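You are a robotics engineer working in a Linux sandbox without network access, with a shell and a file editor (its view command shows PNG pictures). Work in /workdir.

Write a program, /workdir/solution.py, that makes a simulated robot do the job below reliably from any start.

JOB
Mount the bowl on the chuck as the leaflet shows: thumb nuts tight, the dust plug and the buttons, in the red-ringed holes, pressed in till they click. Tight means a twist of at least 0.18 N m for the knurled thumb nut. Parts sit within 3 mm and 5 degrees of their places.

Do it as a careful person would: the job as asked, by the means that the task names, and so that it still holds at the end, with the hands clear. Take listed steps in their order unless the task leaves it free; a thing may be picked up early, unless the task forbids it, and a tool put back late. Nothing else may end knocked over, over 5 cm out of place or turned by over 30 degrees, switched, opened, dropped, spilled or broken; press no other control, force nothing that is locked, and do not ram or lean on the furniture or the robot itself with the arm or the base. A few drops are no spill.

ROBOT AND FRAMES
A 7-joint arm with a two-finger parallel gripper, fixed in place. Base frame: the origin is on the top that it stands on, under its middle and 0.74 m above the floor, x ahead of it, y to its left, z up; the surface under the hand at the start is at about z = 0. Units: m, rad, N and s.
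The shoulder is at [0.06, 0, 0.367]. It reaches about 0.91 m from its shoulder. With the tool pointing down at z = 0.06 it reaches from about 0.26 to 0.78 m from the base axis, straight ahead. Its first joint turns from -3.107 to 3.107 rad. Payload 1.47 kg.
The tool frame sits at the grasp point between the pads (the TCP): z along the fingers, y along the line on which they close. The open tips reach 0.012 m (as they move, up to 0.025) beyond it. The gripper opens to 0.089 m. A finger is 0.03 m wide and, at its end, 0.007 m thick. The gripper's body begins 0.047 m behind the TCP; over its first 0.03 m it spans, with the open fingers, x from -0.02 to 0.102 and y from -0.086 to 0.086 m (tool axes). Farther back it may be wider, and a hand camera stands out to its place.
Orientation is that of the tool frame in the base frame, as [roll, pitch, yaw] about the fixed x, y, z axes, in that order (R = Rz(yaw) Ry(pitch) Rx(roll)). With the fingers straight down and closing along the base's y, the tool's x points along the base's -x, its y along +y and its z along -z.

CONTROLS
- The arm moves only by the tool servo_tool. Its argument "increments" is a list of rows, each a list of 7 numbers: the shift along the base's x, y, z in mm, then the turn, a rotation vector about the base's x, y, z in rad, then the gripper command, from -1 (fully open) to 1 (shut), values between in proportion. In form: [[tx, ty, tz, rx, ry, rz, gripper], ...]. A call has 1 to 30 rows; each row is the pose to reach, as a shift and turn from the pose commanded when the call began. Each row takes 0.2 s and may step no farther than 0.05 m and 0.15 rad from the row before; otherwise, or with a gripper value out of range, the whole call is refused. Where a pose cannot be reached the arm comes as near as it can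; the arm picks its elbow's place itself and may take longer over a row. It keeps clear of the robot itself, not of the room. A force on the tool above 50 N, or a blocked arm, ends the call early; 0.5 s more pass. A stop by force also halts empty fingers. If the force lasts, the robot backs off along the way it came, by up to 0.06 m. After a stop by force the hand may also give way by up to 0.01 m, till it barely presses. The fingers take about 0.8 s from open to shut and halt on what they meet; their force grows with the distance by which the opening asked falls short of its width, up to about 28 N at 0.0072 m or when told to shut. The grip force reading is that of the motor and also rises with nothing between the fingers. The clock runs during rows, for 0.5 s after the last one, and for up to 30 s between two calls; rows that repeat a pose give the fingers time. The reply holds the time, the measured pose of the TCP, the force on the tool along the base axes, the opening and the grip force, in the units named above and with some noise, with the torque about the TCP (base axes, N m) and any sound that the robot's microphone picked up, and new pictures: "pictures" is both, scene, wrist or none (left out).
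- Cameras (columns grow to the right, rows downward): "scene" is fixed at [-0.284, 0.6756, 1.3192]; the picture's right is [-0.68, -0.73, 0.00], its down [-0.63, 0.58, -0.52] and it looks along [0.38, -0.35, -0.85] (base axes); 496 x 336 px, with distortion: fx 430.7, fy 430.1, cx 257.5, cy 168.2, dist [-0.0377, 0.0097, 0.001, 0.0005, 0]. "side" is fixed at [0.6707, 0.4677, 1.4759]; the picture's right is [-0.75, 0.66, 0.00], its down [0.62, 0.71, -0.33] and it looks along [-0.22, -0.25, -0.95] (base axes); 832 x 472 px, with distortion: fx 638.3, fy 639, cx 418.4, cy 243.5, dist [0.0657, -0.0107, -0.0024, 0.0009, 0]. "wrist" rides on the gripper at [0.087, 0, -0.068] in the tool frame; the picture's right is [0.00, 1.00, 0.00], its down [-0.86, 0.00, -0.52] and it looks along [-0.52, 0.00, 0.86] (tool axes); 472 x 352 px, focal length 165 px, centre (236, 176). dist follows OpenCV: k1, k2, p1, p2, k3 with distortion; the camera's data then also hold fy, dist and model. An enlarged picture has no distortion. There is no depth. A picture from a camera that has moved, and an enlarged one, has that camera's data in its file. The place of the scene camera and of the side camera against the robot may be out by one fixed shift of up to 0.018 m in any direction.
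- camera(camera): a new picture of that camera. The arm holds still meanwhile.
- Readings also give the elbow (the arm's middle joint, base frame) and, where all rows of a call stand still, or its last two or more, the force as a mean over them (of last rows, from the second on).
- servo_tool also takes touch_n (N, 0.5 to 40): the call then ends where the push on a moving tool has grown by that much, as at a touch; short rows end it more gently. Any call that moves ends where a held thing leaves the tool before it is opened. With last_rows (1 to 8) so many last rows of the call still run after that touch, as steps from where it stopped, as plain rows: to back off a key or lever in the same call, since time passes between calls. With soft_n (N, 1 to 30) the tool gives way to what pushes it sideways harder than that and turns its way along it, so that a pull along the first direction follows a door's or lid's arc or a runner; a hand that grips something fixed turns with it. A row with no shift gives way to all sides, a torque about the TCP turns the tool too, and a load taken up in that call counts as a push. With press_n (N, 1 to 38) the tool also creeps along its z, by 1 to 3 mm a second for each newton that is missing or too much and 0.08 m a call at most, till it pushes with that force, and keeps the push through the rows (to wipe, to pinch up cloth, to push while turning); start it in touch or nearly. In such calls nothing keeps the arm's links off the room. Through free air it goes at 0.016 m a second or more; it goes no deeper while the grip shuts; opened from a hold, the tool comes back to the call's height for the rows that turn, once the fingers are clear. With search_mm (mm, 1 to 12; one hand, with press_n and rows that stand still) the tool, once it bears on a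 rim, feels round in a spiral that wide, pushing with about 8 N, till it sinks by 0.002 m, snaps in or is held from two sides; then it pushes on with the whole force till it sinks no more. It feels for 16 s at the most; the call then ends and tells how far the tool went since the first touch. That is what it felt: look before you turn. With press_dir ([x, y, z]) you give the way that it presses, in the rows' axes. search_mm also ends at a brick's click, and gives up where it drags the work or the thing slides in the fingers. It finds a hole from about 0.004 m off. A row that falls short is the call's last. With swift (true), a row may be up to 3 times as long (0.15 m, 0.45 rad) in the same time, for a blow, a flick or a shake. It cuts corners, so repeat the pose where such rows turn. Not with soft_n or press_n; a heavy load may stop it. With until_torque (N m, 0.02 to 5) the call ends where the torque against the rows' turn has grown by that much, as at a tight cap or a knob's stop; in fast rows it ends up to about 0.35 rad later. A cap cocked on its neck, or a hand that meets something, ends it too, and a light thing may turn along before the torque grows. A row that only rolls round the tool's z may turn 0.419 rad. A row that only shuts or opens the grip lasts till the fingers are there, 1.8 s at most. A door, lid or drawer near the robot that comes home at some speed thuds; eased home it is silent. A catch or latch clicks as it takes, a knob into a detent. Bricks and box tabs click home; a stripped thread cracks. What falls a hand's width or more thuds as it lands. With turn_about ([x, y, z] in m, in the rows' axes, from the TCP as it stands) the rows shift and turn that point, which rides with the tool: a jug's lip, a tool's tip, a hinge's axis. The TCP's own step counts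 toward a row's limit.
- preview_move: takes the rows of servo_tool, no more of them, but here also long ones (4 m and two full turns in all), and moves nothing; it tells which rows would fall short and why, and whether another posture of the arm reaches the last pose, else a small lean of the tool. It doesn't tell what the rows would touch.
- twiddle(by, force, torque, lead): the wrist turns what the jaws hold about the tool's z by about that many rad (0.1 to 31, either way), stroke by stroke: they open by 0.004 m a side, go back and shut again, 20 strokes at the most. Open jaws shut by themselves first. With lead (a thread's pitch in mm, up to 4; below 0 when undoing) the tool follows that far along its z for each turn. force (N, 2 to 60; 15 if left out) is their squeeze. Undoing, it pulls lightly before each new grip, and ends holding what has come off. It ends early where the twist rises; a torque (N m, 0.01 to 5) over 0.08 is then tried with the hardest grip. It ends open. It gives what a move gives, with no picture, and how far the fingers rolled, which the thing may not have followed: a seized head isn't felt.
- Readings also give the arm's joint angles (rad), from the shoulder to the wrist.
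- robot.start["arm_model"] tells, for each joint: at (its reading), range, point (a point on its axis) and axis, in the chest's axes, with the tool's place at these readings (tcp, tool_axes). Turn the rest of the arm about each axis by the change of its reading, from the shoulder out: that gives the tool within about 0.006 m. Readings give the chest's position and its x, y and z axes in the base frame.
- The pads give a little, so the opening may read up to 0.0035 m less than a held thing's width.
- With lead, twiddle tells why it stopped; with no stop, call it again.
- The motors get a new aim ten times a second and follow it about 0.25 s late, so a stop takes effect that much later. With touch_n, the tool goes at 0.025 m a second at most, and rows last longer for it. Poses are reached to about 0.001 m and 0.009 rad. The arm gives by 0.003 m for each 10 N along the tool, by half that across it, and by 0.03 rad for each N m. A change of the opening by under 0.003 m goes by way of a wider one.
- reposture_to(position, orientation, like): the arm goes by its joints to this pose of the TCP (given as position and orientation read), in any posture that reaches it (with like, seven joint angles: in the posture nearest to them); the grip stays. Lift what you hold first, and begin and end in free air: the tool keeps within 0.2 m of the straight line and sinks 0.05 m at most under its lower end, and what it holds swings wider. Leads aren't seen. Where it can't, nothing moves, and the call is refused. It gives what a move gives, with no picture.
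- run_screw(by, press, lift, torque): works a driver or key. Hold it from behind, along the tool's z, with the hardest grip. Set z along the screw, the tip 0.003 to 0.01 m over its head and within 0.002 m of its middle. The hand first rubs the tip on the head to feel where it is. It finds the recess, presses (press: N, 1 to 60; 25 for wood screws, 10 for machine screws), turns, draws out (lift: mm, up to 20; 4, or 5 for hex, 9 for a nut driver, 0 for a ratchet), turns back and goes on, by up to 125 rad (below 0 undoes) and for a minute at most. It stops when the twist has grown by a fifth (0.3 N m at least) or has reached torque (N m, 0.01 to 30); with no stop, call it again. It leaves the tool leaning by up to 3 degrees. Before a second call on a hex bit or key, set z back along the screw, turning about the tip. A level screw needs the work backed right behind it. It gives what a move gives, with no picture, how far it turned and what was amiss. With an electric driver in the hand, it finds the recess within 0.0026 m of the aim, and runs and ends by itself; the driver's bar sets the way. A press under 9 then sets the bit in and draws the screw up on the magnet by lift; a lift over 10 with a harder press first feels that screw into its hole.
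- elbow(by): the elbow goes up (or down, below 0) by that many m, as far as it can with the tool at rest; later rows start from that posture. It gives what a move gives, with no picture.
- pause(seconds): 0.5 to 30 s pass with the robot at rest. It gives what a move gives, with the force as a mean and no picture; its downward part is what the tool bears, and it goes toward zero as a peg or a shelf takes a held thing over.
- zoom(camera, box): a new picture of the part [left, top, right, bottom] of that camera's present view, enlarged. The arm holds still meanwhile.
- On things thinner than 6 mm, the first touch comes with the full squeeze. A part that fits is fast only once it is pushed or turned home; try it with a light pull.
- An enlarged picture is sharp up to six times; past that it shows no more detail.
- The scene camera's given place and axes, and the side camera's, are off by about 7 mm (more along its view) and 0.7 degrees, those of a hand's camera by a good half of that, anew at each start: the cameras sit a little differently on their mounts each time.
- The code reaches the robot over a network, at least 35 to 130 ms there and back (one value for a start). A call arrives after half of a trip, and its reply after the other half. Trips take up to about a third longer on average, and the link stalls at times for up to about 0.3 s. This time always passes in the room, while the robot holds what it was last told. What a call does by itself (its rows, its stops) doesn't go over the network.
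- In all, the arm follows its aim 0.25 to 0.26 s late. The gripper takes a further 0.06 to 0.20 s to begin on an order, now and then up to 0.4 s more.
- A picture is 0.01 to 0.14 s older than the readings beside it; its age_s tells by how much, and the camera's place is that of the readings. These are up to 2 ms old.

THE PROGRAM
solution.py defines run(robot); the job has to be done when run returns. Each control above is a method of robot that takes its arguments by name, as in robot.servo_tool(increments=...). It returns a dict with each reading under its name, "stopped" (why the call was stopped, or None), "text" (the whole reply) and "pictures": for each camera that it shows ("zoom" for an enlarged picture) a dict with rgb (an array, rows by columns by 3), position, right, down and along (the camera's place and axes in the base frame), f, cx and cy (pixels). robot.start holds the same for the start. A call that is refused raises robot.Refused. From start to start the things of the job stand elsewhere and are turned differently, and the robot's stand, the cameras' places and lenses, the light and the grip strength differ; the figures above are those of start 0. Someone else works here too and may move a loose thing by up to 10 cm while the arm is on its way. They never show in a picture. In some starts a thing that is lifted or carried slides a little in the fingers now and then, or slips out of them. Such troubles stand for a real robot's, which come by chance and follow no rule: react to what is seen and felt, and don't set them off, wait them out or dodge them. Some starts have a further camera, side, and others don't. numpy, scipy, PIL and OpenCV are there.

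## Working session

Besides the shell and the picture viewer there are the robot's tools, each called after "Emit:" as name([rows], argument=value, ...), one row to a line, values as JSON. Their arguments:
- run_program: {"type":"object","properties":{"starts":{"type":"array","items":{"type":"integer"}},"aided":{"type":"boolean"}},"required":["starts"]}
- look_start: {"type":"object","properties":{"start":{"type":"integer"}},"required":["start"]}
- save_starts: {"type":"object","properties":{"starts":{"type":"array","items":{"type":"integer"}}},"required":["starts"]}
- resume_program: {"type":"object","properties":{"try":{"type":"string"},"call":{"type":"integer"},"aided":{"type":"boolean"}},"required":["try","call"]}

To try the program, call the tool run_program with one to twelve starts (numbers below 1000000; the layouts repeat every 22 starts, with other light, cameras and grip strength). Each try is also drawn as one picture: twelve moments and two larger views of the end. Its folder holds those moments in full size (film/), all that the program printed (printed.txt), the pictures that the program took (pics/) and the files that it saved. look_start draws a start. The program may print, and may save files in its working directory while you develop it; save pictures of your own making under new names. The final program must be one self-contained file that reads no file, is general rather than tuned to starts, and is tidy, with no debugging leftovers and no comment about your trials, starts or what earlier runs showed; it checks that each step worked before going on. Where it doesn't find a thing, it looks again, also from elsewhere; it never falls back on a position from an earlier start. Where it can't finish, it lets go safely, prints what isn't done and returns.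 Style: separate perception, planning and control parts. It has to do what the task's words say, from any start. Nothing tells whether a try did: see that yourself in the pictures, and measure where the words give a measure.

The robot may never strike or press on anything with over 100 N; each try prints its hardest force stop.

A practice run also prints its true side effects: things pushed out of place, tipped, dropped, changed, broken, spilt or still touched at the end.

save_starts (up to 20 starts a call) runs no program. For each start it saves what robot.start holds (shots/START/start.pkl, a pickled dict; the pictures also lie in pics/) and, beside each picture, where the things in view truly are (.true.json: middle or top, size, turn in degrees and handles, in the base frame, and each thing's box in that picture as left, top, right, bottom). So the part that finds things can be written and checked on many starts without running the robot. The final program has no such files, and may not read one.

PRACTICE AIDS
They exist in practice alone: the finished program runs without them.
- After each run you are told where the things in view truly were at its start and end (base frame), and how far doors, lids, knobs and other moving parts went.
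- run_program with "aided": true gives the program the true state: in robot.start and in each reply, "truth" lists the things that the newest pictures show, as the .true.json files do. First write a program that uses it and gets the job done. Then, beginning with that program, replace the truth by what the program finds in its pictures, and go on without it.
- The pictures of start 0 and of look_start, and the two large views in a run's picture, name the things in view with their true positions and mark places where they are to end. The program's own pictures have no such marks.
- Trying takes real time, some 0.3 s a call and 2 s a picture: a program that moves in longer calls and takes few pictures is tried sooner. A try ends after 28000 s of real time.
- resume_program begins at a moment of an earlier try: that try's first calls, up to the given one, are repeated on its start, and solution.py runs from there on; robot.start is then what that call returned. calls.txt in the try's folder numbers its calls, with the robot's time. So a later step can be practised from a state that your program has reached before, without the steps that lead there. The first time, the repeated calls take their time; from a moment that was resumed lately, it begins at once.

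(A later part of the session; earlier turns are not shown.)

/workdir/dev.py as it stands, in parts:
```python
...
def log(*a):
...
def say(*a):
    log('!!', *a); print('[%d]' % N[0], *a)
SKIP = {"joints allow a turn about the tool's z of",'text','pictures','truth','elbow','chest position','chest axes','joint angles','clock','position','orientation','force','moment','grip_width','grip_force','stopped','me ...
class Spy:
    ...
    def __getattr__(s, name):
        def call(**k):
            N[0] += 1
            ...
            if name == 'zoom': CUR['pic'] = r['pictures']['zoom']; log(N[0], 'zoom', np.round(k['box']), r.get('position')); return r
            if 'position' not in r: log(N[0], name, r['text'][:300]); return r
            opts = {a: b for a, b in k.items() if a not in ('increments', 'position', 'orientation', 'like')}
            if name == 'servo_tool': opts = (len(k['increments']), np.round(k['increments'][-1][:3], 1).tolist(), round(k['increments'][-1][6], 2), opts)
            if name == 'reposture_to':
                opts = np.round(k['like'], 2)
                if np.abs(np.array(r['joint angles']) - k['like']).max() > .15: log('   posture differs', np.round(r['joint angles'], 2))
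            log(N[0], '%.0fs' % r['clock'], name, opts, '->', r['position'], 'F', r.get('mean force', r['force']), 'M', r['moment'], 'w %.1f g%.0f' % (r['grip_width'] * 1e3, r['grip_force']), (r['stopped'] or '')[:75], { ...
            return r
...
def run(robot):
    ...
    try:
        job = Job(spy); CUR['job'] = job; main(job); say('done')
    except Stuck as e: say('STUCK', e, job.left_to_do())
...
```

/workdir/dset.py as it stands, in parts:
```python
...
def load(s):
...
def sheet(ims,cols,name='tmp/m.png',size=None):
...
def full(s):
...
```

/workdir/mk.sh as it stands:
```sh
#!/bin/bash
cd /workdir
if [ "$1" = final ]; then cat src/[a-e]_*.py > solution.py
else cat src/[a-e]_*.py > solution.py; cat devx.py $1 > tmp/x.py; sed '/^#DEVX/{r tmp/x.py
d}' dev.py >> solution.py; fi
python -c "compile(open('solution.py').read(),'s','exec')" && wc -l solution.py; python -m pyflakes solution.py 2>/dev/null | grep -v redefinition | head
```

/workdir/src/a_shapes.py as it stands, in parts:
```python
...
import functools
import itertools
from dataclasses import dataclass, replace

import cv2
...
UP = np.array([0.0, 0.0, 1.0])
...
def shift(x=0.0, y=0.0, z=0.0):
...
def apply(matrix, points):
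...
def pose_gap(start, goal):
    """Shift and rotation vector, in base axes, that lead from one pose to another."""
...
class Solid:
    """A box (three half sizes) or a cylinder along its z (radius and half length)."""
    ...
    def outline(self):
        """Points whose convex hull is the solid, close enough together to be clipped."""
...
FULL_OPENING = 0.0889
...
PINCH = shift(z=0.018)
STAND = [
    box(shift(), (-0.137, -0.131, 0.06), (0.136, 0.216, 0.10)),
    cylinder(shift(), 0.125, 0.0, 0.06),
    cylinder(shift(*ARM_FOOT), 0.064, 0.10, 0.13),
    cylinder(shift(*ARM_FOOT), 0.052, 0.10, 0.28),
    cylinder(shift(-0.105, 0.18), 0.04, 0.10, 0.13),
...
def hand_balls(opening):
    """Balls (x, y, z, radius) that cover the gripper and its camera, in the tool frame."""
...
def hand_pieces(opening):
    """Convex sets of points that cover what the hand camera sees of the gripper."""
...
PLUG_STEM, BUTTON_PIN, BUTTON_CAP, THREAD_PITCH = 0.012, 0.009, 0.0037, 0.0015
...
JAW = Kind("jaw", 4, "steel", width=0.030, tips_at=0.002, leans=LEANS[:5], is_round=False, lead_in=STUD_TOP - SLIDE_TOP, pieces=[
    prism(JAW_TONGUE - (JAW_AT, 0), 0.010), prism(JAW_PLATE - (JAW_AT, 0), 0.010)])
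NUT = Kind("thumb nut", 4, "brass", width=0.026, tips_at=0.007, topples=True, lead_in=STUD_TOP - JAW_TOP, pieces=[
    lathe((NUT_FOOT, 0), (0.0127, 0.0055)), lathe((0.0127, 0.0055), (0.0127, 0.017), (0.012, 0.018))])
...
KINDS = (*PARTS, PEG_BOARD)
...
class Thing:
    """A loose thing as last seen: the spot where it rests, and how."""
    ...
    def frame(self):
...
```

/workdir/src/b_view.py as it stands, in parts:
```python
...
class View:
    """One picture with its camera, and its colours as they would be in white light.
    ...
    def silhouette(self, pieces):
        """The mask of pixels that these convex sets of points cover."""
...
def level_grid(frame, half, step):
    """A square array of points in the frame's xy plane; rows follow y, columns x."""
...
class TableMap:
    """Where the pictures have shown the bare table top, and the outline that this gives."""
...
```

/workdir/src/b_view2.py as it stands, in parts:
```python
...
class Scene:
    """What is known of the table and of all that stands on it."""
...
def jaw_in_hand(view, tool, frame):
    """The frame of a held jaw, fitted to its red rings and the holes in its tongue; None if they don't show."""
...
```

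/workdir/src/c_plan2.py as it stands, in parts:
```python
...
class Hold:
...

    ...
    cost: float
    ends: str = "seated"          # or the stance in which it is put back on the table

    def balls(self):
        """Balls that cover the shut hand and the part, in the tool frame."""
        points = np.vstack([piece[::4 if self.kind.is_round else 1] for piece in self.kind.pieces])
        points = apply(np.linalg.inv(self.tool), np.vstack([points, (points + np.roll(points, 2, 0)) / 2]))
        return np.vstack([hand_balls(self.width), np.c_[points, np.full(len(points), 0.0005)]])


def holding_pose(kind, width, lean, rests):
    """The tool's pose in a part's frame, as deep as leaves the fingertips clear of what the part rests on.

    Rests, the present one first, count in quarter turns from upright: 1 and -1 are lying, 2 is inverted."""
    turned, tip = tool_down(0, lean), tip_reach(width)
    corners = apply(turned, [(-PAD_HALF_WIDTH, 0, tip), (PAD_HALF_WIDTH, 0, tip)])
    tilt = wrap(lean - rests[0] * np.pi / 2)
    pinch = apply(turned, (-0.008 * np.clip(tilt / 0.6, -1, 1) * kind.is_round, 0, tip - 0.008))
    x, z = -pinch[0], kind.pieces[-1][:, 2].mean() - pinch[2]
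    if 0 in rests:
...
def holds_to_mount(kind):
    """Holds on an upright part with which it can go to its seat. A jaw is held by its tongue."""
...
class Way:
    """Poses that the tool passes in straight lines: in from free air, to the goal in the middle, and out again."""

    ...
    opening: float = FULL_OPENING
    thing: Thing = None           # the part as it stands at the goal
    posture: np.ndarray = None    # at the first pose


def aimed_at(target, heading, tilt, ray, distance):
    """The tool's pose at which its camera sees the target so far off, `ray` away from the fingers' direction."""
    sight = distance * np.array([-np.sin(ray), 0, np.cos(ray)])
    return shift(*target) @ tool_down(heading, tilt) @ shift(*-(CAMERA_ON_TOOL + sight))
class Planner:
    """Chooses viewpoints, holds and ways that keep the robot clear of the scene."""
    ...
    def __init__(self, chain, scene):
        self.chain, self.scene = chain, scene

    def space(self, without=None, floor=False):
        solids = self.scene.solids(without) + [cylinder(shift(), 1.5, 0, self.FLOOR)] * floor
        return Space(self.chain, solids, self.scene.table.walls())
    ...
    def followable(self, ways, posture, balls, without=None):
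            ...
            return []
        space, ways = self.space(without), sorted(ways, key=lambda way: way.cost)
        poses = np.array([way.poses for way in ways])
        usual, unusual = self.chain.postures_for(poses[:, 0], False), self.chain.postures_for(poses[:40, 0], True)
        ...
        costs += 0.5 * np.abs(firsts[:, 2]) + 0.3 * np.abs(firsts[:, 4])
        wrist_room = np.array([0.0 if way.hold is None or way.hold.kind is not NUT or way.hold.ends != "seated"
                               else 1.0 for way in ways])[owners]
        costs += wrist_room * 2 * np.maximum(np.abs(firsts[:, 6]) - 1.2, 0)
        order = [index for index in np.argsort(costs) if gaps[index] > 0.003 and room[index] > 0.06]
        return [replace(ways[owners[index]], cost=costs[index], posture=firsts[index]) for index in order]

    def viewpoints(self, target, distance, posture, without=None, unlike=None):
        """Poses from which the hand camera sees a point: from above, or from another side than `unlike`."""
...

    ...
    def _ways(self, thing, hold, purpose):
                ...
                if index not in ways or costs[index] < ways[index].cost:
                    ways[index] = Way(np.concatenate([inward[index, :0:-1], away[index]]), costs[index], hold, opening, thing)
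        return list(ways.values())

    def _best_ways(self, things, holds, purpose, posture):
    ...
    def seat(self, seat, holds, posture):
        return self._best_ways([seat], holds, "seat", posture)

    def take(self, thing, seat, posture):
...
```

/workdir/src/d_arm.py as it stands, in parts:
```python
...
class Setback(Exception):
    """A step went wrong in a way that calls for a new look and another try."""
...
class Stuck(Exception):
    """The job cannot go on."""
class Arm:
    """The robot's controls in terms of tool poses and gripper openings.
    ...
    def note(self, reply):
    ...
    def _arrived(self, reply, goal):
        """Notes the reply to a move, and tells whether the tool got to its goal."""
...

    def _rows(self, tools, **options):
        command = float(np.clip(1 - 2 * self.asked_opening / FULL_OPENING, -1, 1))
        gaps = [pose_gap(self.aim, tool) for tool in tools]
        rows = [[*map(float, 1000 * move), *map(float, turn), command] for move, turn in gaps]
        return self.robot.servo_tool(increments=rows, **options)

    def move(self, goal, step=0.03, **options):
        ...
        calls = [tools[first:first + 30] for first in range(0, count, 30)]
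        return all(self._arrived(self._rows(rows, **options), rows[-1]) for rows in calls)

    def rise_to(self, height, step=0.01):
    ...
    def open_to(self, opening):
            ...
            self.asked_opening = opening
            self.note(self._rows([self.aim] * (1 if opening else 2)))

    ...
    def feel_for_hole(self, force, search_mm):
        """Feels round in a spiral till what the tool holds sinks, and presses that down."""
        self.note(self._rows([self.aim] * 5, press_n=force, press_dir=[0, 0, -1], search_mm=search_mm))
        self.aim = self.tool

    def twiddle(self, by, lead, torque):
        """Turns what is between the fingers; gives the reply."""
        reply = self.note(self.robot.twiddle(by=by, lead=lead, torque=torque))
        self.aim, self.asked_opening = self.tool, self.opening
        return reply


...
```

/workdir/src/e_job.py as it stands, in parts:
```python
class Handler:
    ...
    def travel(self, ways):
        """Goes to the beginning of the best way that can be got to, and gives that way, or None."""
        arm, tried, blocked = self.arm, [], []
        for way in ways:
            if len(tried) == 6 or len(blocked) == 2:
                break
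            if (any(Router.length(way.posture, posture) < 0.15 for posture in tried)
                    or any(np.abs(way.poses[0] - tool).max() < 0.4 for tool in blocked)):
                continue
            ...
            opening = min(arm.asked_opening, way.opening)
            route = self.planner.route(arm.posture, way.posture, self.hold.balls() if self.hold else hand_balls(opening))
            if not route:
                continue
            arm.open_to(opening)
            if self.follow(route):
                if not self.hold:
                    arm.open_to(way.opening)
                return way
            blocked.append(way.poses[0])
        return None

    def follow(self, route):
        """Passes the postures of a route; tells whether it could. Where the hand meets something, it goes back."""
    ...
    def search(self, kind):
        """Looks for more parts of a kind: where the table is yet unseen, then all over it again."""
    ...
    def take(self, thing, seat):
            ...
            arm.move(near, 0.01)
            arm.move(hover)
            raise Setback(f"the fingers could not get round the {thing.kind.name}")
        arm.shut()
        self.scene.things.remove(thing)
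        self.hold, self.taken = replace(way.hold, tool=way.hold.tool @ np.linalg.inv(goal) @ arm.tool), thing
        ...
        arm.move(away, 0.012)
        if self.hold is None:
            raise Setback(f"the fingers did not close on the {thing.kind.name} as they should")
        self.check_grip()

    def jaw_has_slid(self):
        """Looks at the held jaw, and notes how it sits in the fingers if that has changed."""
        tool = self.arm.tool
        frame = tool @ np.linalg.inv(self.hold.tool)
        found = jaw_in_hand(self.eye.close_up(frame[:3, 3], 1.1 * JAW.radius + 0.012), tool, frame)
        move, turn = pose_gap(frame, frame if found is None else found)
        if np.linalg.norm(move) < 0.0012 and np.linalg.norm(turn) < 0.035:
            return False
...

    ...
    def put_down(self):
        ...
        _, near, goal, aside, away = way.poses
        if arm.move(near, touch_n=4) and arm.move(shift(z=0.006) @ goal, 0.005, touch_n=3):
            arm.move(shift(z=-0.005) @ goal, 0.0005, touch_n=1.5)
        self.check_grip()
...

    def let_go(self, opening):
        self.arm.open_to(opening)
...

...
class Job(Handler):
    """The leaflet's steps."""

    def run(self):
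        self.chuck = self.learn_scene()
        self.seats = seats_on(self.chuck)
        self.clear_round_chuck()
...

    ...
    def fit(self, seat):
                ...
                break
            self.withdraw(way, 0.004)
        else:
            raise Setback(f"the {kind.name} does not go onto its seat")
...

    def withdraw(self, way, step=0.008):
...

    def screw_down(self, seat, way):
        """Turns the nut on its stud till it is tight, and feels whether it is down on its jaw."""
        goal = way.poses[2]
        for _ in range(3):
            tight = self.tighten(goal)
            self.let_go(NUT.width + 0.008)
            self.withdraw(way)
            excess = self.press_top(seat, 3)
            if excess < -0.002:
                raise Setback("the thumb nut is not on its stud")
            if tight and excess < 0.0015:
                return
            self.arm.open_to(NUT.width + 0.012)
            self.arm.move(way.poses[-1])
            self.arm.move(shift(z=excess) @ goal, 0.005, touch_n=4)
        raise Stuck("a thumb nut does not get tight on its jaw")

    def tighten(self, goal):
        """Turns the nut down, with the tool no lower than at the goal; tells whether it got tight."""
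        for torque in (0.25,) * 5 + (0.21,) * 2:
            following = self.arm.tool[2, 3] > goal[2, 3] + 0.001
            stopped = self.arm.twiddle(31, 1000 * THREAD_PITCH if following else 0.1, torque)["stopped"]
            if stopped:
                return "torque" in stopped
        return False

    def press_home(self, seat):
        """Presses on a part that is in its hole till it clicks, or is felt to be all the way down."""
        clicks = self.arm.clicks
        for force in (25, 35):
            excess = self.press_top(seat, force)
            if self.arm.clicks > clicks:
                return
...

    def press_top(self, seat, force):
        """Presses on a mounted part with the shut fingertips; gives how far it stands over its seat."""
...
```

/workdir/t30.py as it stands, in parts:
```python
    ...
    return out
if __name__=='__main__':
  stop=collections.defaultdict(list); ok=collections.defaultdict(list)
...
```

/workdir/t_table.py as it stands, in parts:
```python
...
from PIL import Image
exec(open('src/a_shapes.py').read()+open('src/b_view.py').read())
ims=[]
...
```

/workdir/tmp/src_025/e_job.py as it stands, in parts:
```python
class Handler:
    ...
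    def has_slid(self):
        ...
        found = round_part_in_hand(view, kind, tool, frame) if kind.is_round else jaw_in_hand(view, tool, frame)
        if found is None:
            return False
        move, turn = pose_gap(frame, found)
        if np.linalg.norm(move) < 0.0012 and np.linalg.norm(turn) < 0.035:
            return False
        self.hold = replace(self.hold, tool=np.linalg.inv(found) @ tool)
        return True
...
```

```bash
cd /workdir && grep -h "twiddle" runs/027_start11/log.txt runs/027_start16/log.txt runs/027_start1/log.txt | sed 's/ M \[[^]]*\]//; s/F \[[^]]*\]//' | cut -c1-330; python - <<'E'
import pickle,glob
D=[d for f in glob.glob('runs/028_*/data.pkl') for d in pickle.load(open(f,'rb')) if 'tools' in d]
for d in D[:4]: print({k:str(v)[:400] for k,v in d['reply'].items()})
print(set(k for d in D for k in d['reply']))
E
```

```text
216 419s twiddle {'by': 31, 'lead': 1.5, 'torque': 0.25} -> [0.2872, 0.18, 0.1331]  w 39.1 g0  {'fingers rolled': 17.628, 'strokes': 7}
217 479s twiddle {'by': 31, 'lead': 1.5, 'torque': 0.25} -> [0.2874, 0.1799, 0.1306]  w 39.1 g0  {'fingers rolled': 16.057, 'strokes': 6}
218 553s twiddle {'by': 31, 'lead': 0.1, 'torque': 0.25} -> [0.2866, 0.1796, 0.1295]  w 39.1 g0  {'fingers rolled': 10.455, 'strokes': 7}
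219 605s twiddle {'by': 31, 'lead': 0.1, 'torque': 0.25} -> [0.2867, 0.1797, 0.1296]  w 39.9 g0 the twist at the wrist rose to the torque asked for {'fingers rolled': 8.622, 'strokes': 6}
246 705s twiddle {'by': 31, 'lead': 1.5, 'torque': 0.25} -> [0.2869, 0.2448, 0.1337]  w 39.3 g0  {'fingers rolled': 17.802, 'strokes': 7}
247 765s twiddle {'by': 31, 'lead': 1.5, 'torque': 0.25} -> [0.2868, 0.2441, 0.1303]  w 39.3 g0  {'fingers rolled': 15.708, 'strokes': 6}
248 826s twiddle {'by': 31, 'lead': 0.1, 'torque': 0.25} -> [0.2869, 0.2444, 0.1298]  w 40.2 g0  {'fingers rolled': 7.313, 'strokes': 7}
249 904s twiddle {'by': 31, 'lead': 0.1, 'torque': 0.25} -> [0.2868, 0.2444, 0.1297]  w 40.2 g0  {'fingers rolled': 9.599, 'strokes': 10}
250 934s twiddle {'by': 31, 'lead': 0.1, 'torque': 0.25} -> [0.2877, 0.2449, 0.1295]  w 39.4 g0 it turns too hard, or the strokes slip, at about 0.24 N m {'fingers rolled': 1.972, 'strokes': 4}
261 976s twiddle {'by': 31, 'lead': 0.1, 'torque': 0.25} -> [0.2872, 0.2448, 0.1295]  w 39.4 g0 it turns too hard, or the strokes slip, at about 0.24 N m {'fingers rolled': 2.601, 'strokes': 4}
272 1061s twiddle {'by': 31, 'lead': 0.1, 'torque': 0.25} -> [0.2876, 0.2448, 0.1289]  w 39.1 g0  {'fingers rolled': 12.549, 'strokes': 7}
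273 1124s twiddle {'by': 31, 'lead': 0.1, 'torque': 0.25} -> [0.2872, 0.2455, 0.1281]  w 39.1 g0  {'fingers rolled': 6.964, 'strokes': 8}
274 1182s twiddle {'by': 31, 'lead': 0.1, 'torque': 0.25} -> [0.2872, 0.2449, 0.1273]  w 39.1 g0 the twist at the wrist rose to the torque asked for {'fingers rolled': 6.685, 'strokes': 8}
300 1285s twiddle {'by': 31, 'lead': 1.5, 'torque': 0.25} -> [0.2221, 0.2446, 0.1331]  w 40.0 g0  {'fingers rolled': 19.897, 'strokes': 7}
301 1344s twiddle {'by': 31, 'lead': 1.5, 'torque': 0.25} -> [0.2218, 0.2446, 0.13]  w 39.3 g0  {'fingers rolled': 15.708, 'strokes': 6}
302 1429s twiddle {'by': 31, 'lead': 0.1, 'torque': 0.25} -> [0.2216, 0.2449, 0.1285]  w 39.3 g0  {'fingers rolled': 7.505, 'strokes': 10}
303 1494s twiddle {'by': 31, 'lead': 0.1, 'torque': 0.25} -> [0.2221, 0.2448, 0.1283]  w 39.3 g0  {'fingers rolled': 9.425, 'strokes': 8}
304 1575s twiddle {'by': 31, 'lead': 0.1, 'torque': 0.25} -> [0.2221, 0.2447, 0.1284]  w 40.1 g0 the twist at the wrist rose to the torque asked for {'fingers rolled': 11.153, 'strokes': 10}
330 1678s twiddle {'by': 31, 'lead': 1.5, 'torque': 0.25} -> [0.2224, 0.1795, 0.1373]  w 39.4 g0  {'fingers rolled': 18.5, 'strokes': 7}
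331 1737s twiddle {'by': 31, 'lead': 1.5, 'torque': 0.25} -> [0.2225, 0.1798, 0.1343]  w 39.4 g0  {'fingers rolled': 15.359, 'strokes': 6}
332 1809s twiddle {'by': 31, 'lead': 1.5, 'torque': 0.25} -> [0.2226, 0.1793, 0.1314]  w 39.4 g0  {'fingers rolled': 10.105, 'strokes': 8}
333 1865s twiddle {'by': 31, 'lead': 0.1, 'torque': 0.25} -> [0.2224, 0.1792, 0.1314]  w 39.9 g0 it turns too hard, or the strokes slip, at about 0.24 N m {'fingers rolled': 6.004, 'strokes': 7}
344 1947s twiddle {'by': 31, 'lead': 0.1, 'torque': 0.25} -> [0.2224, 0.1801, 0.1305]  w 39.9 g0  {'fingers rolled': 9.058, 'strokes': 8}
345 1998s twiddle {'by': 31, 'lead': 0.1, 'torque': 0.25} -> [0.2221, 0.1796, 0.13]  w 39.2 g0 it turns too hard, or the strokes slip, at about 0.24 N m {'fingers rolled': 5.48, 'strokes': 7}
356 2043s twiddle {'by': 31, 'lead': 0.1, 'torque': 0.25} -> [0.2212, 0.1792, 0.1305]  w 39.9 g0 it turns too hard, or the strokes slip, at about 0.21 N m {'fingers rolled': 2.356, 'strokes': 4}
333 667s twiddle {'by': 31, 'lead': 1.5, 'torque': 0.25} -> [0.3266, -0.0308, 0.1332]  w 38.6 g0  {'fingers rolled': 18.5, 'strokes': 7}
334 726s twiddle {'by': 31, 'lead': 1.5, 'torque': 0.25} -> [0.3261, -0.0302, 0.1298]  w 38.6 g0  {'fingers rolled': 15.708, 'strokes': 6}
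335 759s twiddle {'by': 31, 'lead': 0.1, 'torque': 0.25} -> [0.3265, -0.0303, 0.1286]  w 38.6 g0 the twist at the wrist rose to the torque asked for {'fingers rolled': 3.648, 'strokes': 4}
363 865s twiddle {'by': 31, 'lead': 1.5, 'torque': 0.25} -> [0.2795, 0.016, 0.1339]  w 38.6 g0  {'fingers rolled': 17.628, 'strokes': 7}
364 925s twiddle {'by': 31, 'lead': 1.5, 'torque': 0.25} -> [0.2796, 0.0156, 0.1317]  w 38.6 g0  {'fingers rolled': 15.882, 'strokes': 6}
365 959s twiddle {'by': 31, 'lead': 1.5, 'torque': 0.25} -> [0.2798, 0.0161, 0.1307]  w 38.6 g0 the twist at the wrist rose to the torque asked for {'fingers rolled': 4.363, 'strokes': 4}
395 1069s twiddle {'by': 31, 'lead': 1.5, 'torque': 0.25} -> [0.2334, -0.0301, 0.1342]  w 39.9 g0  {'fingers rolled': 6.336, 'strokes': 9}
396 1090s twiddle {'by': 31, 'lead': 1.5, 'torque': 0.25} -> [0.2334, -0.0301, 0.1341]  w 25.7 g28 the arm has no room for the strokes {'fingers rolled': 0.052, 'strokes': 3}
406 1145s twiddle {'by': 31, 'lead': 1.5, 'torque': 0.25} -> [0.2334, -0.0302, 0.135]  w 26.1 g28 the arm has no room for the strokes {'fingers rolled': 3.368, 'strokes': 6}
417 1226s twiddle {'by': 31, 'lead': 1.5, 'torque': 0.25} -> [0.2329, -0.0307, 0.1331]  w 38.8 g0  {'fingers rolled': 9.599, 'strokes': 9}
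418 1269s twiddle {'by': 31, 'lead': 1.5, 'torque': 0.25} -> [0.2333, -0.0304, 0.132]  w 25.8 g28 the arm has no room for the strokes {'fingers rolled': 2.147, 'strokes': 5}
236 449s twiddle {'by': 31, 'lead': 1.5, 'torque': 0.25} -> [0.3298, -0.1263, 0.136]  w 39.4 g0  {'fingers rolled': 17.628, 'strokes': 7}
237 509s twiddle {'by': 31, 'lead': 1.5, 'torque': 0.25} -> [0.3298, -0.1262, 0.1327]  w 39.9 g0  {'fingers rolled': 15.708, 'strokes': 6}
238 545s twiddle {'by': 31, 'lead': 1.5, 'torque': 0.25} -> [0.3301, -0.1262, 0.1312]  w 39.9 g0 the twist at the wrist rose to the torque asked for {'fingers rolled': 5.253, 'strokes': 4}
265 662s twiddle {'by': 31, 'lead': 1.5, 'torque': 0.25} -> [0.3765, -0.0798, 0.134]  w 39.0 g0  {'fingers rolled': 18.85, 'strokes': 7}
266 722s twiddle {'by': 31, 'lead': 1.5, 'torque': 0.25} -> [0.3763, -0.0801, 0.1293]  w 39.0 g0  {'fingers rolled': 15.708, 'strokes': 6}
267 788s twiddle {'by': 31, 'lead': 0.1, 'torque': 0.25} -> [0.3765, -0.0806, 0.1285]  w 39.0 g0 the twist at the wrist rose to the torque asked for {'fingers rolled': 6.946, 'strokes': 8}
294 892s twiddle {'by': 31, 'lead': 1.5, 'torque': 0.25} -> [0.3299, -0.0338, 0.1323]  w 38.7 g0  {'fingers rolled': 17.802, 'strokes': 7}
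295 951s twiddle {'by': 31, 'lead': 1.5, 'torque': 0.25} -> [0.33, -0.034, 0.1283]  w 38.7 g0  {'fingers rolled': 15.708, 'strokes': 6}
296 986s twiddle {'by': 31, 'lead': 0.1, 'torque': 0.25} -> [0.3301, -0.0341, 0.1273]  w 38.7 g0 the twist at the wrist rose to the torque asked for {'fingers rolled': 4.381, 'strokes': 4}
323 1090s twiddle {'by': 31, 'lead': 1.5, 'torque': 0.25} -> [0.2843, -0.0804, 0.1341]  w 38.5 g0  {'fingers rolled': 18.85, 'strokes': 7}
324 1149s twiddle {'by': 31, 'lead': 1.5, 'torque': 0.25} -> [0.2838, -0.0802, 0.1326]  w 39.8 g0  {'fingers rolled': 15.708, 'strokes': 6}
325 1183s twiddle {'by': 31, 'lead': 1.5, 'torque': 0.25} -> [0.284, -0.0803, 0.1322]  w 39.2 g0 the twist at the wrist rose to the torque asked for {'fingers rolled': 3.665, 'strokes': 4}
{'stopped': 'None', 'text': 'every row is in reach', 'every row is in reach': ''}
{'stopped': 'None', 'text': 'every row is in reach', 'every row is in reach': ''}
{'stopped': 'None', 'text': 'every row is in reach', 'every row is in reach': ''}
{'stopped': 'None', 'text': 'every row is in reach', 'every row is in reach': ''}
{'every row is in reach', 'would fall short', 'text', 'stopped'}
```

```bash
cd /workdir && cat > t33.py <<'E'
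from dset import *
import types
def rv(d):
    like=types.SimpleNamespace(cast=d['cast'],level=d['level']); v=View(d['pic'],like); v.frame=v.given=d['tool']@d['cam']
    v.hand=[apply(d['tool'],p) for p in hand_pieces(d['opening'])]; v.hidden=v.silhouette([s.outline() for s in STAND]+v.hand); return v
if __name__=='__main__':
  ims=[]; n=0
  for f in sorted(glob.glob('runs/02[67]_*/data.pkl')):
    for d in pickle.load(open(f,'rb')):
        if d['tag']!='hand' or d['more'][0]!='jaw': continue
        v=rv(d); fr=d['tool']@np.linalg.inv(d['more'][1]); r=jaw_in_hand(v,d['tool'],fr); n+=1
        m=v.silhouette([apply(fr,p) for p in JAW.pieces])&~v.hidden
        if r is None or abs(pose_gap(fr,r)[1]).max()>.035:
            print(f[5:16],d['call'],None if r is None else np.round(np.linalg.norm(pose_gap(fr,r)[1]),2),'table share %.2f'%v.table[m].mean())
            im=v.rgb.copy(); cv2.drawContours(im,cv2.findContours(m.astype(np.uint8),0,1)[0],-1,(0,255,0),1); cv2.putText(im,f[9:16]+' %d'%d['call'],(5,22),0,.7,(0,255,0),2); ims.append(im)
  print(n); sheet(ims[:12],4,size=(378,282))
E
python t33.py
```

```text
027_start12 199 None table share 0.46
027_start12 203 None table share 0.46
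027_start12 208 None table share 0.28
027_start14 121 0.04 table share 0.03
027_start14 172 None table share 0.04
59
```

View /workdir/tmp/m.png

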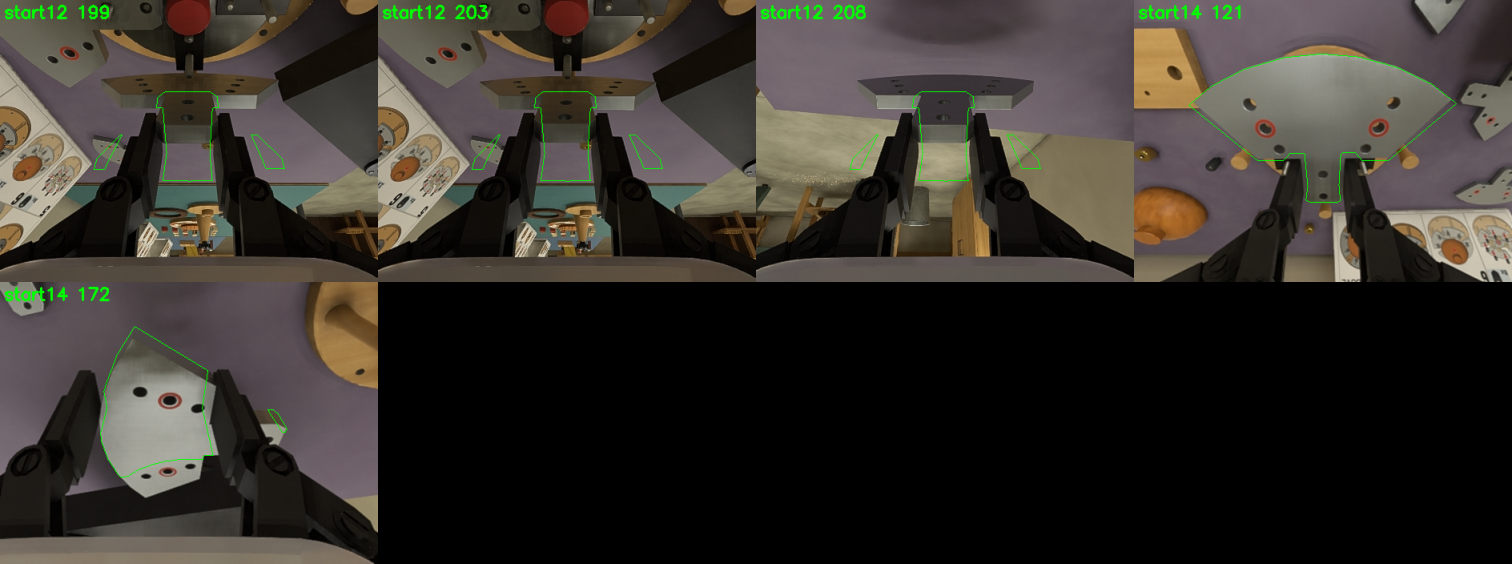

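```bash
cd /workdir && python - <<'E'
def sub(p, *pairs):
    s=open(p).read()
    for a,b in pairs:
        assert s.count(a)==1,(p,a,s.count(a)); s=s.replace(a,b)
    open(p,'w').write(s)

sub('src/c_plan2.py',
('''    ends: str = "seated"          # or the stance in which it is put back on the table

    def balls(self):
        """Balls that cover the shut hand and the part, in the tool frame."""
        points = np.vstack([piece[::4 if self.kind.is_round else 1] for piece in self.kind.pieces])
        points = apply(np.linalg.inv(self.tool), np.vstack([points, (points + np.roll(points, 2, 0)) / 2]))
        return np.vstack([hand_balls(self.width), np.c_[points, np.full(len(points), 0.0005)]])
''','''    ends: str = "seated"          # or the stance in which it is put back on the table
    hangs: bool = False           # it has tipped in the fingers, by a quarter turn at the most

    def overhang(self):
        """The level vector from the fingertips to the part's far end, in the part's frame."""
        along = np.cross(self.tool[:3, 1], UP)
        reaches = (np.vstack(self.kind.pieces) - (self.tool @ PINCH)[:3, 3]) @ along
        return along * reaches[np.abs(reaches).argmax()]

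    def balls(self):
        """Balls that cover the shut hand and the part, in the tool frame."""
        points = np.vstack([piece[::4 if self.kind.is_round else 1] for piece in self.kind.pieces])
        points = np.vstack([points, (points + np.roll(points, 2, 0)) / 2])
        if self.hangs:
            points = np.vstack([points, points * 0.5 - np.linalg.norm(self.overhang()) * UP])
        points = apply(np.linalg.inv(self.tool), points)
        return np.vstack([hand_balls(self.width), np.c_[points, np.full(len(points), 0.0005)]])
'''),
('''    posture: np.ndarray = None    # at the first pose
''','''    posture: np.ndarray = None    # at the first pose

    @property
    def goal(self):
        return self.poses[len(self.poses) // 2]
'''),
('''        self.chain, self.scene = chain, scene

    def space''','''        self.chain, self.scene = chain, scene
        self.spoilt = []          # goals at which something went wrong

    def space'''),
('''        space, ways = self.space(without), sorted(ways, key=lambda way: way.cost)
''','''        space = self.space(without)
        ways = sorted((replace(way, cost=way.cost + self._doubt(way)) for way in ways), key=lambda way: way.cost)
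'''),
('''        wrist_room = np.array([0.0 if way.hold is None or way.hold.kind is not NUT or way.hold.ends != "seated"
                               else 1.0 for way in ways])[owners]
        costs += wrist_room * 2 * np.maximum(np.abs(firsts[:, 6]) - 1.2, 0)
''','''        costs += 2 * np.maximum(np.abs(firsts[:, 6]) - 1.2, 0) * np.array([way.rolls for way in ways])[owners]
'''),
('''    thing: Thing = None           # the part as it stands at the goal
''','''    thing: Thing = None           # the part as it stands at the goal
    rolls: bool = False           # the wrist needs room to roll both ways at the goal
'''),
('''    def viewpoints(self''','''    def _doubt(self, way):
        """The added cost of a way for its likeness to those that went wrong."""
        gaps = [np.linalg.norm(pose_gap(way.goal, goal), axis=1) for goal in self.spoilt]
        return sum(4 * max(1 - move / 0.03 - turn / 0.8, 0) for move, turn in gaps)

    def viewpoints(self'''),
('''                    ways[index] = Way(np.concatenate([inward[index, :0:-1], away[index]]), costs[index], hold, opening, thing)
''','''                    ways[index] = Way(np.concatenate([inward[index, :0:-1], away[index]]), costs[index], hold,
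                                      opening, thing, rolls=purpose == "seat" and thing.kind is NUT)
'''),
('''        return self._best_ways([seat], holds, "seat", posture)
''','''        return self._best_ways([seat], [hold for hold in holds if not hold.hangs], "seat", posture)
'''))

sub('src/d_arm.py',
('''    def _rows(self, tools, **options):
        command = float(np.clip(1 - 2 * self.asked_opening / FULL_OPENING, -1, 1))
        gaps = [pose_gap(self.aim, tool) for tool in tools]
        rows = [[*map(float, 1000 * move), *map(float, turn), command] for move, turn in gaps]
        return self.robot.servo_tool(increments=rows, **options)
''','''    def _rows(self, tools):
        command = float(np.clip(1 - 2 * self.asked_opening / FULL_OPENING, -1, 1))
        gaps = [pose_gap(self.aim, tool) for tool in tools]
        return [[*map(float, 1000 * move), *map(float, turn), command] for move, turn in gaps]

    def _servo(self, tools, **options):
        return self.robot.servo_tool(increments=self._rows(tools), **options)

    def can_pass(self, tools):
        """Asks the robot whether it can pass these poses, which differ by shifts alone."""
        legs = [np.linspace(first, second, 6)[1:] for first, second in zip([self.aim, *tools], tools)]
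        return "would fall short" not in self.robot.preview_move(increments=self._rows(np.concatenate(legs)))["text"]
'''),
('self._arrived(self._rows(rows, **options), rows[-1])','self._arrived(self._servo(rows, **options), rows[-1])'),
('self.note(self._rows([self.aim] * (1 if opening else 2)))','self.note(self._servo([self.aim] * (1 if opening else 2)))'),
('self.note(self._rows([self.aim] * 5,','self.note(self._servo([self.aim] * 5,'),
('''    def twiddle(self, by, lead, torque):
        """Turns what is between the fingers; gives the reply."""
        reply = self.note(self.robot.twiddle(by=by, lead=lead, torque=torque))
        self.aim, self.asked_opening = self.tool, self.opening
        return reply
''','''    def twiddle(self, lead, squeeze, torque):
        """Turns what is between the fingers clockwise for a while.

        Gives the twist at which it would turn no farther: 0 if it still turns, None if the arm gave up."""
        stopped = self.note(self.robot.twiddle(by=31, lead=1000 * lead, force=squeeze, torque=torque))["stopped"]
        self.aim, self.asked_opening = self.tool, self.opening
        if not stopped:
            return 0.0
        slipped_at = re.search(r"at about ([\\d.]+) N m", stopped)
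        return float(slipped_at[1]) if slipped_at else torque if "torque" in stopped else None
'''))
sub('src/a_shapes.py',('import itertools\n','import itertools\nimport re\n'))

sub('src/e_job.py',
('''        """Goes to the beginning of the best way that can be got to, and gives that way, or None."""''',
 '''        """Goes to the beginning of the best way that can be got to and followed, and gives that way, or None."""'''),
('if len(tried) == 6 or','if len(tried) == 8 or'),
('''            route = self.planner.route(arm.posture, way.posture, self.hold.balls() if self.hold else hand_balls(opening))
''','''            balls = self.hold.balls() if self.hold else hand_balls(opening)
            route = self.planner.route(arm.posture, way.posture, balls)
'''),
('''            if self.follow(route):
                if not self.hold:
                    arm.open_to(way.opening)
                return way
            blocked.append(way.poses[0])
''','''            if not self.follow(route):
                blocked.append(way.poses[0])
                continue
            if not self.hold:
                arm.open_to(way.opening)
            if len(way.poses) == 1 or arm.can_pass(way.poses[1:]):
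                return way
            self.planner.spoilt.append(way.goal)
'''),
('''            arm.move(hover)
            raise Setback(f"the fingers could not get round the {thing.kind.name}")
''','''            arm.move(hover)
            self.planner.spoilt.append(goal)
            raise (NoHold if thing.failures % 2 else Setback)(f"the fingers could not get round the {thing.kind.name}")
'''),
('''        if self.hold is None:
            raise Setback(f"the fingers did''','''        if self.hold is None:
            self.planner.spoilt.append(goal)
            raise Setback(f"the fingers did'''),
('''        """Looks at the held jaw, and notes how it sits in the fingers if that has changed."""
        tool = self.arm.tool
''','''        """Looks at a held jaw, and notes how it sits in the fingers if that has changed.

        The other parts hang straight, and how far they sank is felt when they land."""
        if self.hold.kind is not JAW or self.hold.hangs:
            return False
        tool = self.arm.tool
'''),
('''        move, turn = pose_gap(frame, frame if found is None else found)
''','''        if found is None:
            self.hold = replace(self.hold, hangs=True)
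            self.arm.rise_to(0.22)
            return True
        move, turn = pose_gap(frame, found)
'''),
('''gives that way, or None.

        A jaw may tip in the fingers. The other parts hang straight, and how far they sank is felt when they land."""
        for _ in range(4):
            way = self.travel(plan())
            if way is None or self.hold.kind is not JAW or not self.jaw_has_slid():
''','''gives that way, or None."""
        self.jaw_has_slid()
        for _ in range(4):
            way = self.travel(plan())
            if way is None or not self.jaw_has_slid():
'''),
('''        if arm.move(near, touch_n=4) and arm.move(shift(z=0.006) @ goal, 0.005, touch_n=3):
''','''        if self.hold.hangs:
            self.lay_flat(way)
        elif arm.move(near, touch_n=4) and arm.move(shift(z=0.006) @ goal, 0.005, touch_n=3):
'''),
('''    def let_go(self, opening):''','''    def lay_flat(self, way):
        """Stands a hanging jaw on its far end and lowers the held end in an arc, so that its top comes up."""
        overhang = 1.05 * way.thing.frame[:3, :3] @ self.hold.overhang()
        for angle in np.radians([0, 20, 40, 60, 75, 90]):
            offset = overhang * (1 - np.sin(angle)) + np.linalg.norm(overhang) * np.cos(angle) * UP
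            self.arm.move(shift(*offset) @ way.goal, 0.005, touch_n=8)

    def let_go(self, opening):'''),
('''            self.withdraw(way, 0.004)
        else:''','''            self.planner.spoilt.append(way.goal)
            self.withdraw(way, 0.004)
        else:'''))
s=open('src/e_job.py').read()
a=s.index('    def screw_down'); b=s.index('    def press_home')
s=s[:a]+'''    def screw_down(self, seat, way):
        """Turns the nut on its stud till it is tight, and feels whether it is down on its jaw."""
        arm = self.arm
        for _ in range(8):
            tight = self.tighten(way.goal)
            self.let_go(NUT.width + 0.008)
            self.withdraw(way)
            excess = self.press_top(seat, 3)
            if excess < -0.002:
                raise Setback("the thumb nut is not on its stud")
            if tight and excess < 0.0015:
                return
            self.planner.spoilt.append(way.goal)
            way = self.travel(self.planner.seat(seat, holds_to_mount(NUT), arm.posture))
            if way is None:
                break
            arm.move(shift(z=excess) @ way.goal, 0.005, touch_n=4)
        raise Stuck("a thumb nut does not get tight on its jaw")

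    def tighten(self, goal):
        """Turns the nut down, with the tool no lower than at the goal; tells whether it got tight."""
        arm = self.arm
        for squeeze in (15, 15, 15, 60, 60, 60):
            height = arm.tool[2, 3] - goal[2, 3]
            if height < -0.0005:
                arm.move(shift(z=-height) @ arm.aim, 0.005)
            twist = arm.twiddle(THREAD_PITCH if height > 0.001 else 0.0001, squeeze, self.TWIST_ASKED)
            if twist is None or twist >= self.TWIST_ENOUGH:
                return twist is not None
        return False

'''+s[b:]
s=s.replace('''    """The leaflet's steps."""

''','''    """The leaflet's steps."""

    TWIST_ASKED, TWIST_ENOUGH = 0.25, 0.21      # for the thumb nuts, with a margin over 0.18 N m

''')
open('src/e_job.py','w').write(s)

sub('dev.py',
("            if 'position' not in r: log(N[0], name, r['text'][:300]); return r\n",
 "            if 'position' not in r:\n                if 'short' in r['text']: log(N[0], name, r['text'][:200])\n                return r\n"),
("            log(N[0], '%.0fs' % r['clock']","            if name == 'twiddle' or 'out of reach' in r['text']: log('   joints', np.round(r['joint angles'], 2), r.get(\"joints allow a turn about the tool's z of\"))\n            log(N[0], '%.0fs' % r['clock']"),
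("    log('!!', *a); print('[%d]' % N[0], *a)","    log('!!', *a); CUR['said'] = CUR.get('said', 0) + 1\n    if CUR['said'] < 9 or a[0] != 'setback:': print('[%d]' % N[0], *a)"),
("#DEVX\n",'''def dump(job):
    T = lambda t: dict(vars(t), kind=t.kind.name); sc = job.scene; lens = job.eye.lens
    return dict(tag='state', call=N[0], start={k: v for k, v in job.arm.robot.start.items() if k in ('arm_model', 'chest position')},
                chuck=job.chuck, seat=job.eye.seat, mount=job.eye.mount, lens={k: getattr(lens, k) for k in ('size', 'focal', 'centre', 'cast', 'level', 'frame', 'given')},
                bare=np.packbits(sc.table.bare), outline=sc.table.outline, fixed=[(s.frame, tuple(s.half)) for s in sc.fixed], things=[T(t) for t in sc.things],
                seats=[T(t) for t in job.seats], mounted=[job.seats.index(t) for t in sc.mounted], opening=job.arm.asked_opening)
def restore(spy, S):
    K = {k.name: k for k in KINDS}; T = lambda d: Thing(**dict(d, kind=K[d['kind']])); new = lambda c, **k: (lambda o: (o.__dict__.update(k), o)[1])(c.__new__(c))
    spy.start = dict(spy.pause(seconds=0.5), **S['start']); arm = Arm(spy); arm.asked_opening = S['opening']
    pts = level_grid(shift(0.2, 0), 1.0, TableMap.STEP); n = pts.shape[0]
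    sc = Scene(new(TableMap, points=pts, bare=np.unpackbits(S['bare'])[:n * n].reshape(n, n) > 0, outline=S['outline']), [Solid(*s) for s in S['fixed']])
    job = new(Job, arm=arm, eye=new(Eye, robot=spy, arm=arm, lens=new(View, **S['lens']), mount=S['mount'], seat=S['seat']), scene=sc, planner=Planner(arm.chain, sc),
              hold=None, taken=None, chuck=S['chuck'], seats=[T(t) for t in S['seats']])
    sc.things = [T(t) for t in S['things']]; sc.mounted = [job.seats[i] for i in S['mounted']]
    return job
_mount = Job.mount
def mount(self, seat):
    DATA.append(dump(self)); return _mount(self, seat)
Job.mount = mount
STATE = None
#DEVX
'''),
("job = Job(spy); CUR","job = restore(spy, STATE) if STATE else Job(spy); CUR"))
E
cat > state.py <<'E'
"""state.py run call -> tmp/state.py holding the last dumped state at or before the call"""
import sys,pickle,zlib,base64
D=[d for d in pickle.load(open(f'runs/{sys.argv[1]}/data.pkl','rb')) if d['tag']=='state']
print([ (d['call'],len(d['mounted'])) for d in D])
d=[d for d in D if d['call']<=int(sys.argv[2])][-1]; print('using',d['call'])
open('tmp/state.py','w').write("import zlib, base64\nSTATE = pickle.loads(zlib.decompress(base64.b64decode('%s')))\n"%base64.b64encode(zlib.compress(pickle.dumps(d))).decode())
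E
sed -i 's/cat devx.py $1 >/cat devx.py "$@" >/' mk.sh; ./mk.sh && time python t7.py 0 6 12 16 11
```

```text
2081 solution.py
start 0 [1, 4, 6, 8, 1, 1] [0.3299 0.07  ]
   jaw upright [0.2042 0.2545] ends upright cost 6.3 tilt 0.00 open 16 side 40/40 q [ 1.   0.  -0.   2.8 -0.   0.3  1.3]
      put [0.38 0.4 ] ends upright cost 5.4 tilt 0.00 open 16 side 40/40 q [ 0.8  0.5 -0.   2.   0.   0.6  1.5]
   button upright [ 0.1407 -0.0562] ends upright cost 9.5 tilt 1.05 open 7 side 40/42 q [ 0.4  0.6 -0.9  2.5  0.3  1.4  2.8]
      put [ 0.5 -0.1] ends upright cost 5.8 tilt 1.05 open 16 side 40/40 q [-0.6  1.   0.1  1.3  0.4  1.8 -2.7]
  last dt 1.6
start 6 [1, 4, 4, 8, 1, 1] [0.3299 0.1699]
   thumb nut upright [0.6456 0.0206] ends seated cost 3.6 tilt 0.00 open 16 side 40/40 q [0.  0.7 0.  1.7 0.  0.8 1.1]
      seat ends seated cost 1.1 tilt 0.00 open 16 side 40/40 q [ 0.4 -0.3  0.   2.8  0.   0.6 -0.6]
   thumb nut upright [0.4192 0.0491] ends upright cost 5.4 tilt -0.30 open 16 side 40/42 q [-0.   0.2  0.   2.4  0.3  0.8  0.5]
      put [0.26 0.4 ] ends upright cost 5.2 tilt -0.30 open 16 side 40/40 q [1.1 0.5 0.  2.  0.  1.  0. ]
  NO WAY thumb nut upright [0.1507 0.0326]
   thumb nut upright [0.4586 0.2341] ends upright cost 7.6 tilt 0.25 open 16 side 40/42 q [ 0.   0.6  0.5  1.9 -0.2  1.  -2.7]
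      put [0.28 0.4 ] ends upright cost 5.2 tilt 0.25 open 16 side 40/40 q [ 1.1  0.2  0.   2.5  0.   0.1 -0. ]
  NO WAY button upright [0.2719 0.0398]
   button inverted [ 0.346  -0.0281] ends lying cost 0.2 tilt -0.35 open 16 side 40/40 q [-0.1  0.1  0.   2.5  0.1  0.8  0.1]
  NO PUT
  last dt 2.3
start 12 [1, 4, 4, 8, 1, 1] [0.2545 0.2123]
   jaw upright [-0.1501  0.2457] ends seated cost 5.2 tilt -0.20 open 16 side 40/42 q [ 0.9  1.2  1.5  2.4 -1.2  1.4  0.7]
      seat ends seated cost 5.1 tilt -0.20 open 16 side 40/40 q [ 1.8 -0.6 -1.2  2.8 -1.   0.6 -2.4]
   jaw upright [0.0783 0.2781] ends seated cost 3.8 tilt -0.35 open 16 side 40/40 q [ 1.5 -0.   0.1  2.8 -0.4  0.7 -0.5]
      seat ends seated cost 1.8 tilt -0.35 open 16 side 40/40 q [ 1.1 -0.2  0.1  2.7 -0.4  0.8 -0.8]
  NO WAY thumb nut upright [0.2087 0.0834]
   button lying [0.3088 0.0573] ends lying cost 5.6 tilt -0.35 open 16 side 40/40 q [ 0.  -0.  -0.   2.8  0.4  0.7  0.5]
      put [0.5 0.1] ends lying cost 4.6 tilt -0.35 open 16 side 40/40 q [0.1 0.4 0.1 2.1 0.3 0.9 0.6]
   button lying [0.5 0.1] ends upright cost 2.0 tilt -0.22 open 16 side 40/40 q [ 0.2  0.3  0.   2.4 -0.5  0.4 -1.7]
  NO PUT
   button upright [0.1558 0.0163] ends upright cost 7.7 tilt 1.05 open 16 side 40/42 q [-1.1  0.5  0.8  2.5 -0.2  1.3 -2.8]
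      put [0.48 0.16] ends upright cost 5.7 tilt 1.05 open 16 side 40/40 q [-0.   0.9  0.   1.5  0.6  1.6 -2.7]
  last dt 2.0
start 16 [1, 4, 4, 8, 1, 1] [ 0.2798 -0.0301]
   thumb nut upright [0.4247 0.0345] ends upright cost 5.6 tilt 0.50 open 16 side 40/42 q [ 0.6  0.5 -0.5  2.1  0.   1.1  2.8]
      put [0.4 0.3] ends upright cost 4.9 tilt 0.50 open 16 side 40/40 q [ 0.7  0.3 -0.   2.7  0.  -0.3 -0. ]
   button upright [ 0.1293 -0.1418] ends seated cost 3.9 tilt -0.35 open 16 side 40/42 q [-1.2 -0.3 -0.   3.   0.1  0.8  0.1]
      seat ends seated cost 2.1 tilt -0.35 open 16 side 40/40 q [-0.2 -0.   0.   2.5  0.   1.   0. ]
  last dt 2.5Traceback (most recent call last):
  File "/workdir/t7.py", line 17, in <module>
    D,sc=scene_of(s); ch=Chain(D['start']); pl=Planner(ch,sc); q=np.array([0,0,0,2,0,1.1,0])
         ~~~~~~~~^^^
  File "/workdir/t7.py", line 7, in scene_of
    D=full(s); sc=Scene(D['tm'],chuck_solids(D['C'])+leaflet_solids(find_leaflet(D['S'],D['tm'])))
  File "/workdir/dset.py", line 13, in full
    D=load(s); S=[View(p,D['cast']) for tag,p,*_ in D['shots'] if tag=='survey']; D['fixed']=[View(p) for k,p in D['start']['pictures'].items() if k!='wrist']
  File "/workdir/dset.py", line 7, in load
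    D=pickle.load(open(SETS[s],'rb')); D['cast']=View(D['start']['pictures']['wrist']); return D
                       ~~~~^^^
KeyError: 11

real	2m51.323s
user	3m21.799s
sys	0m1.225s
```

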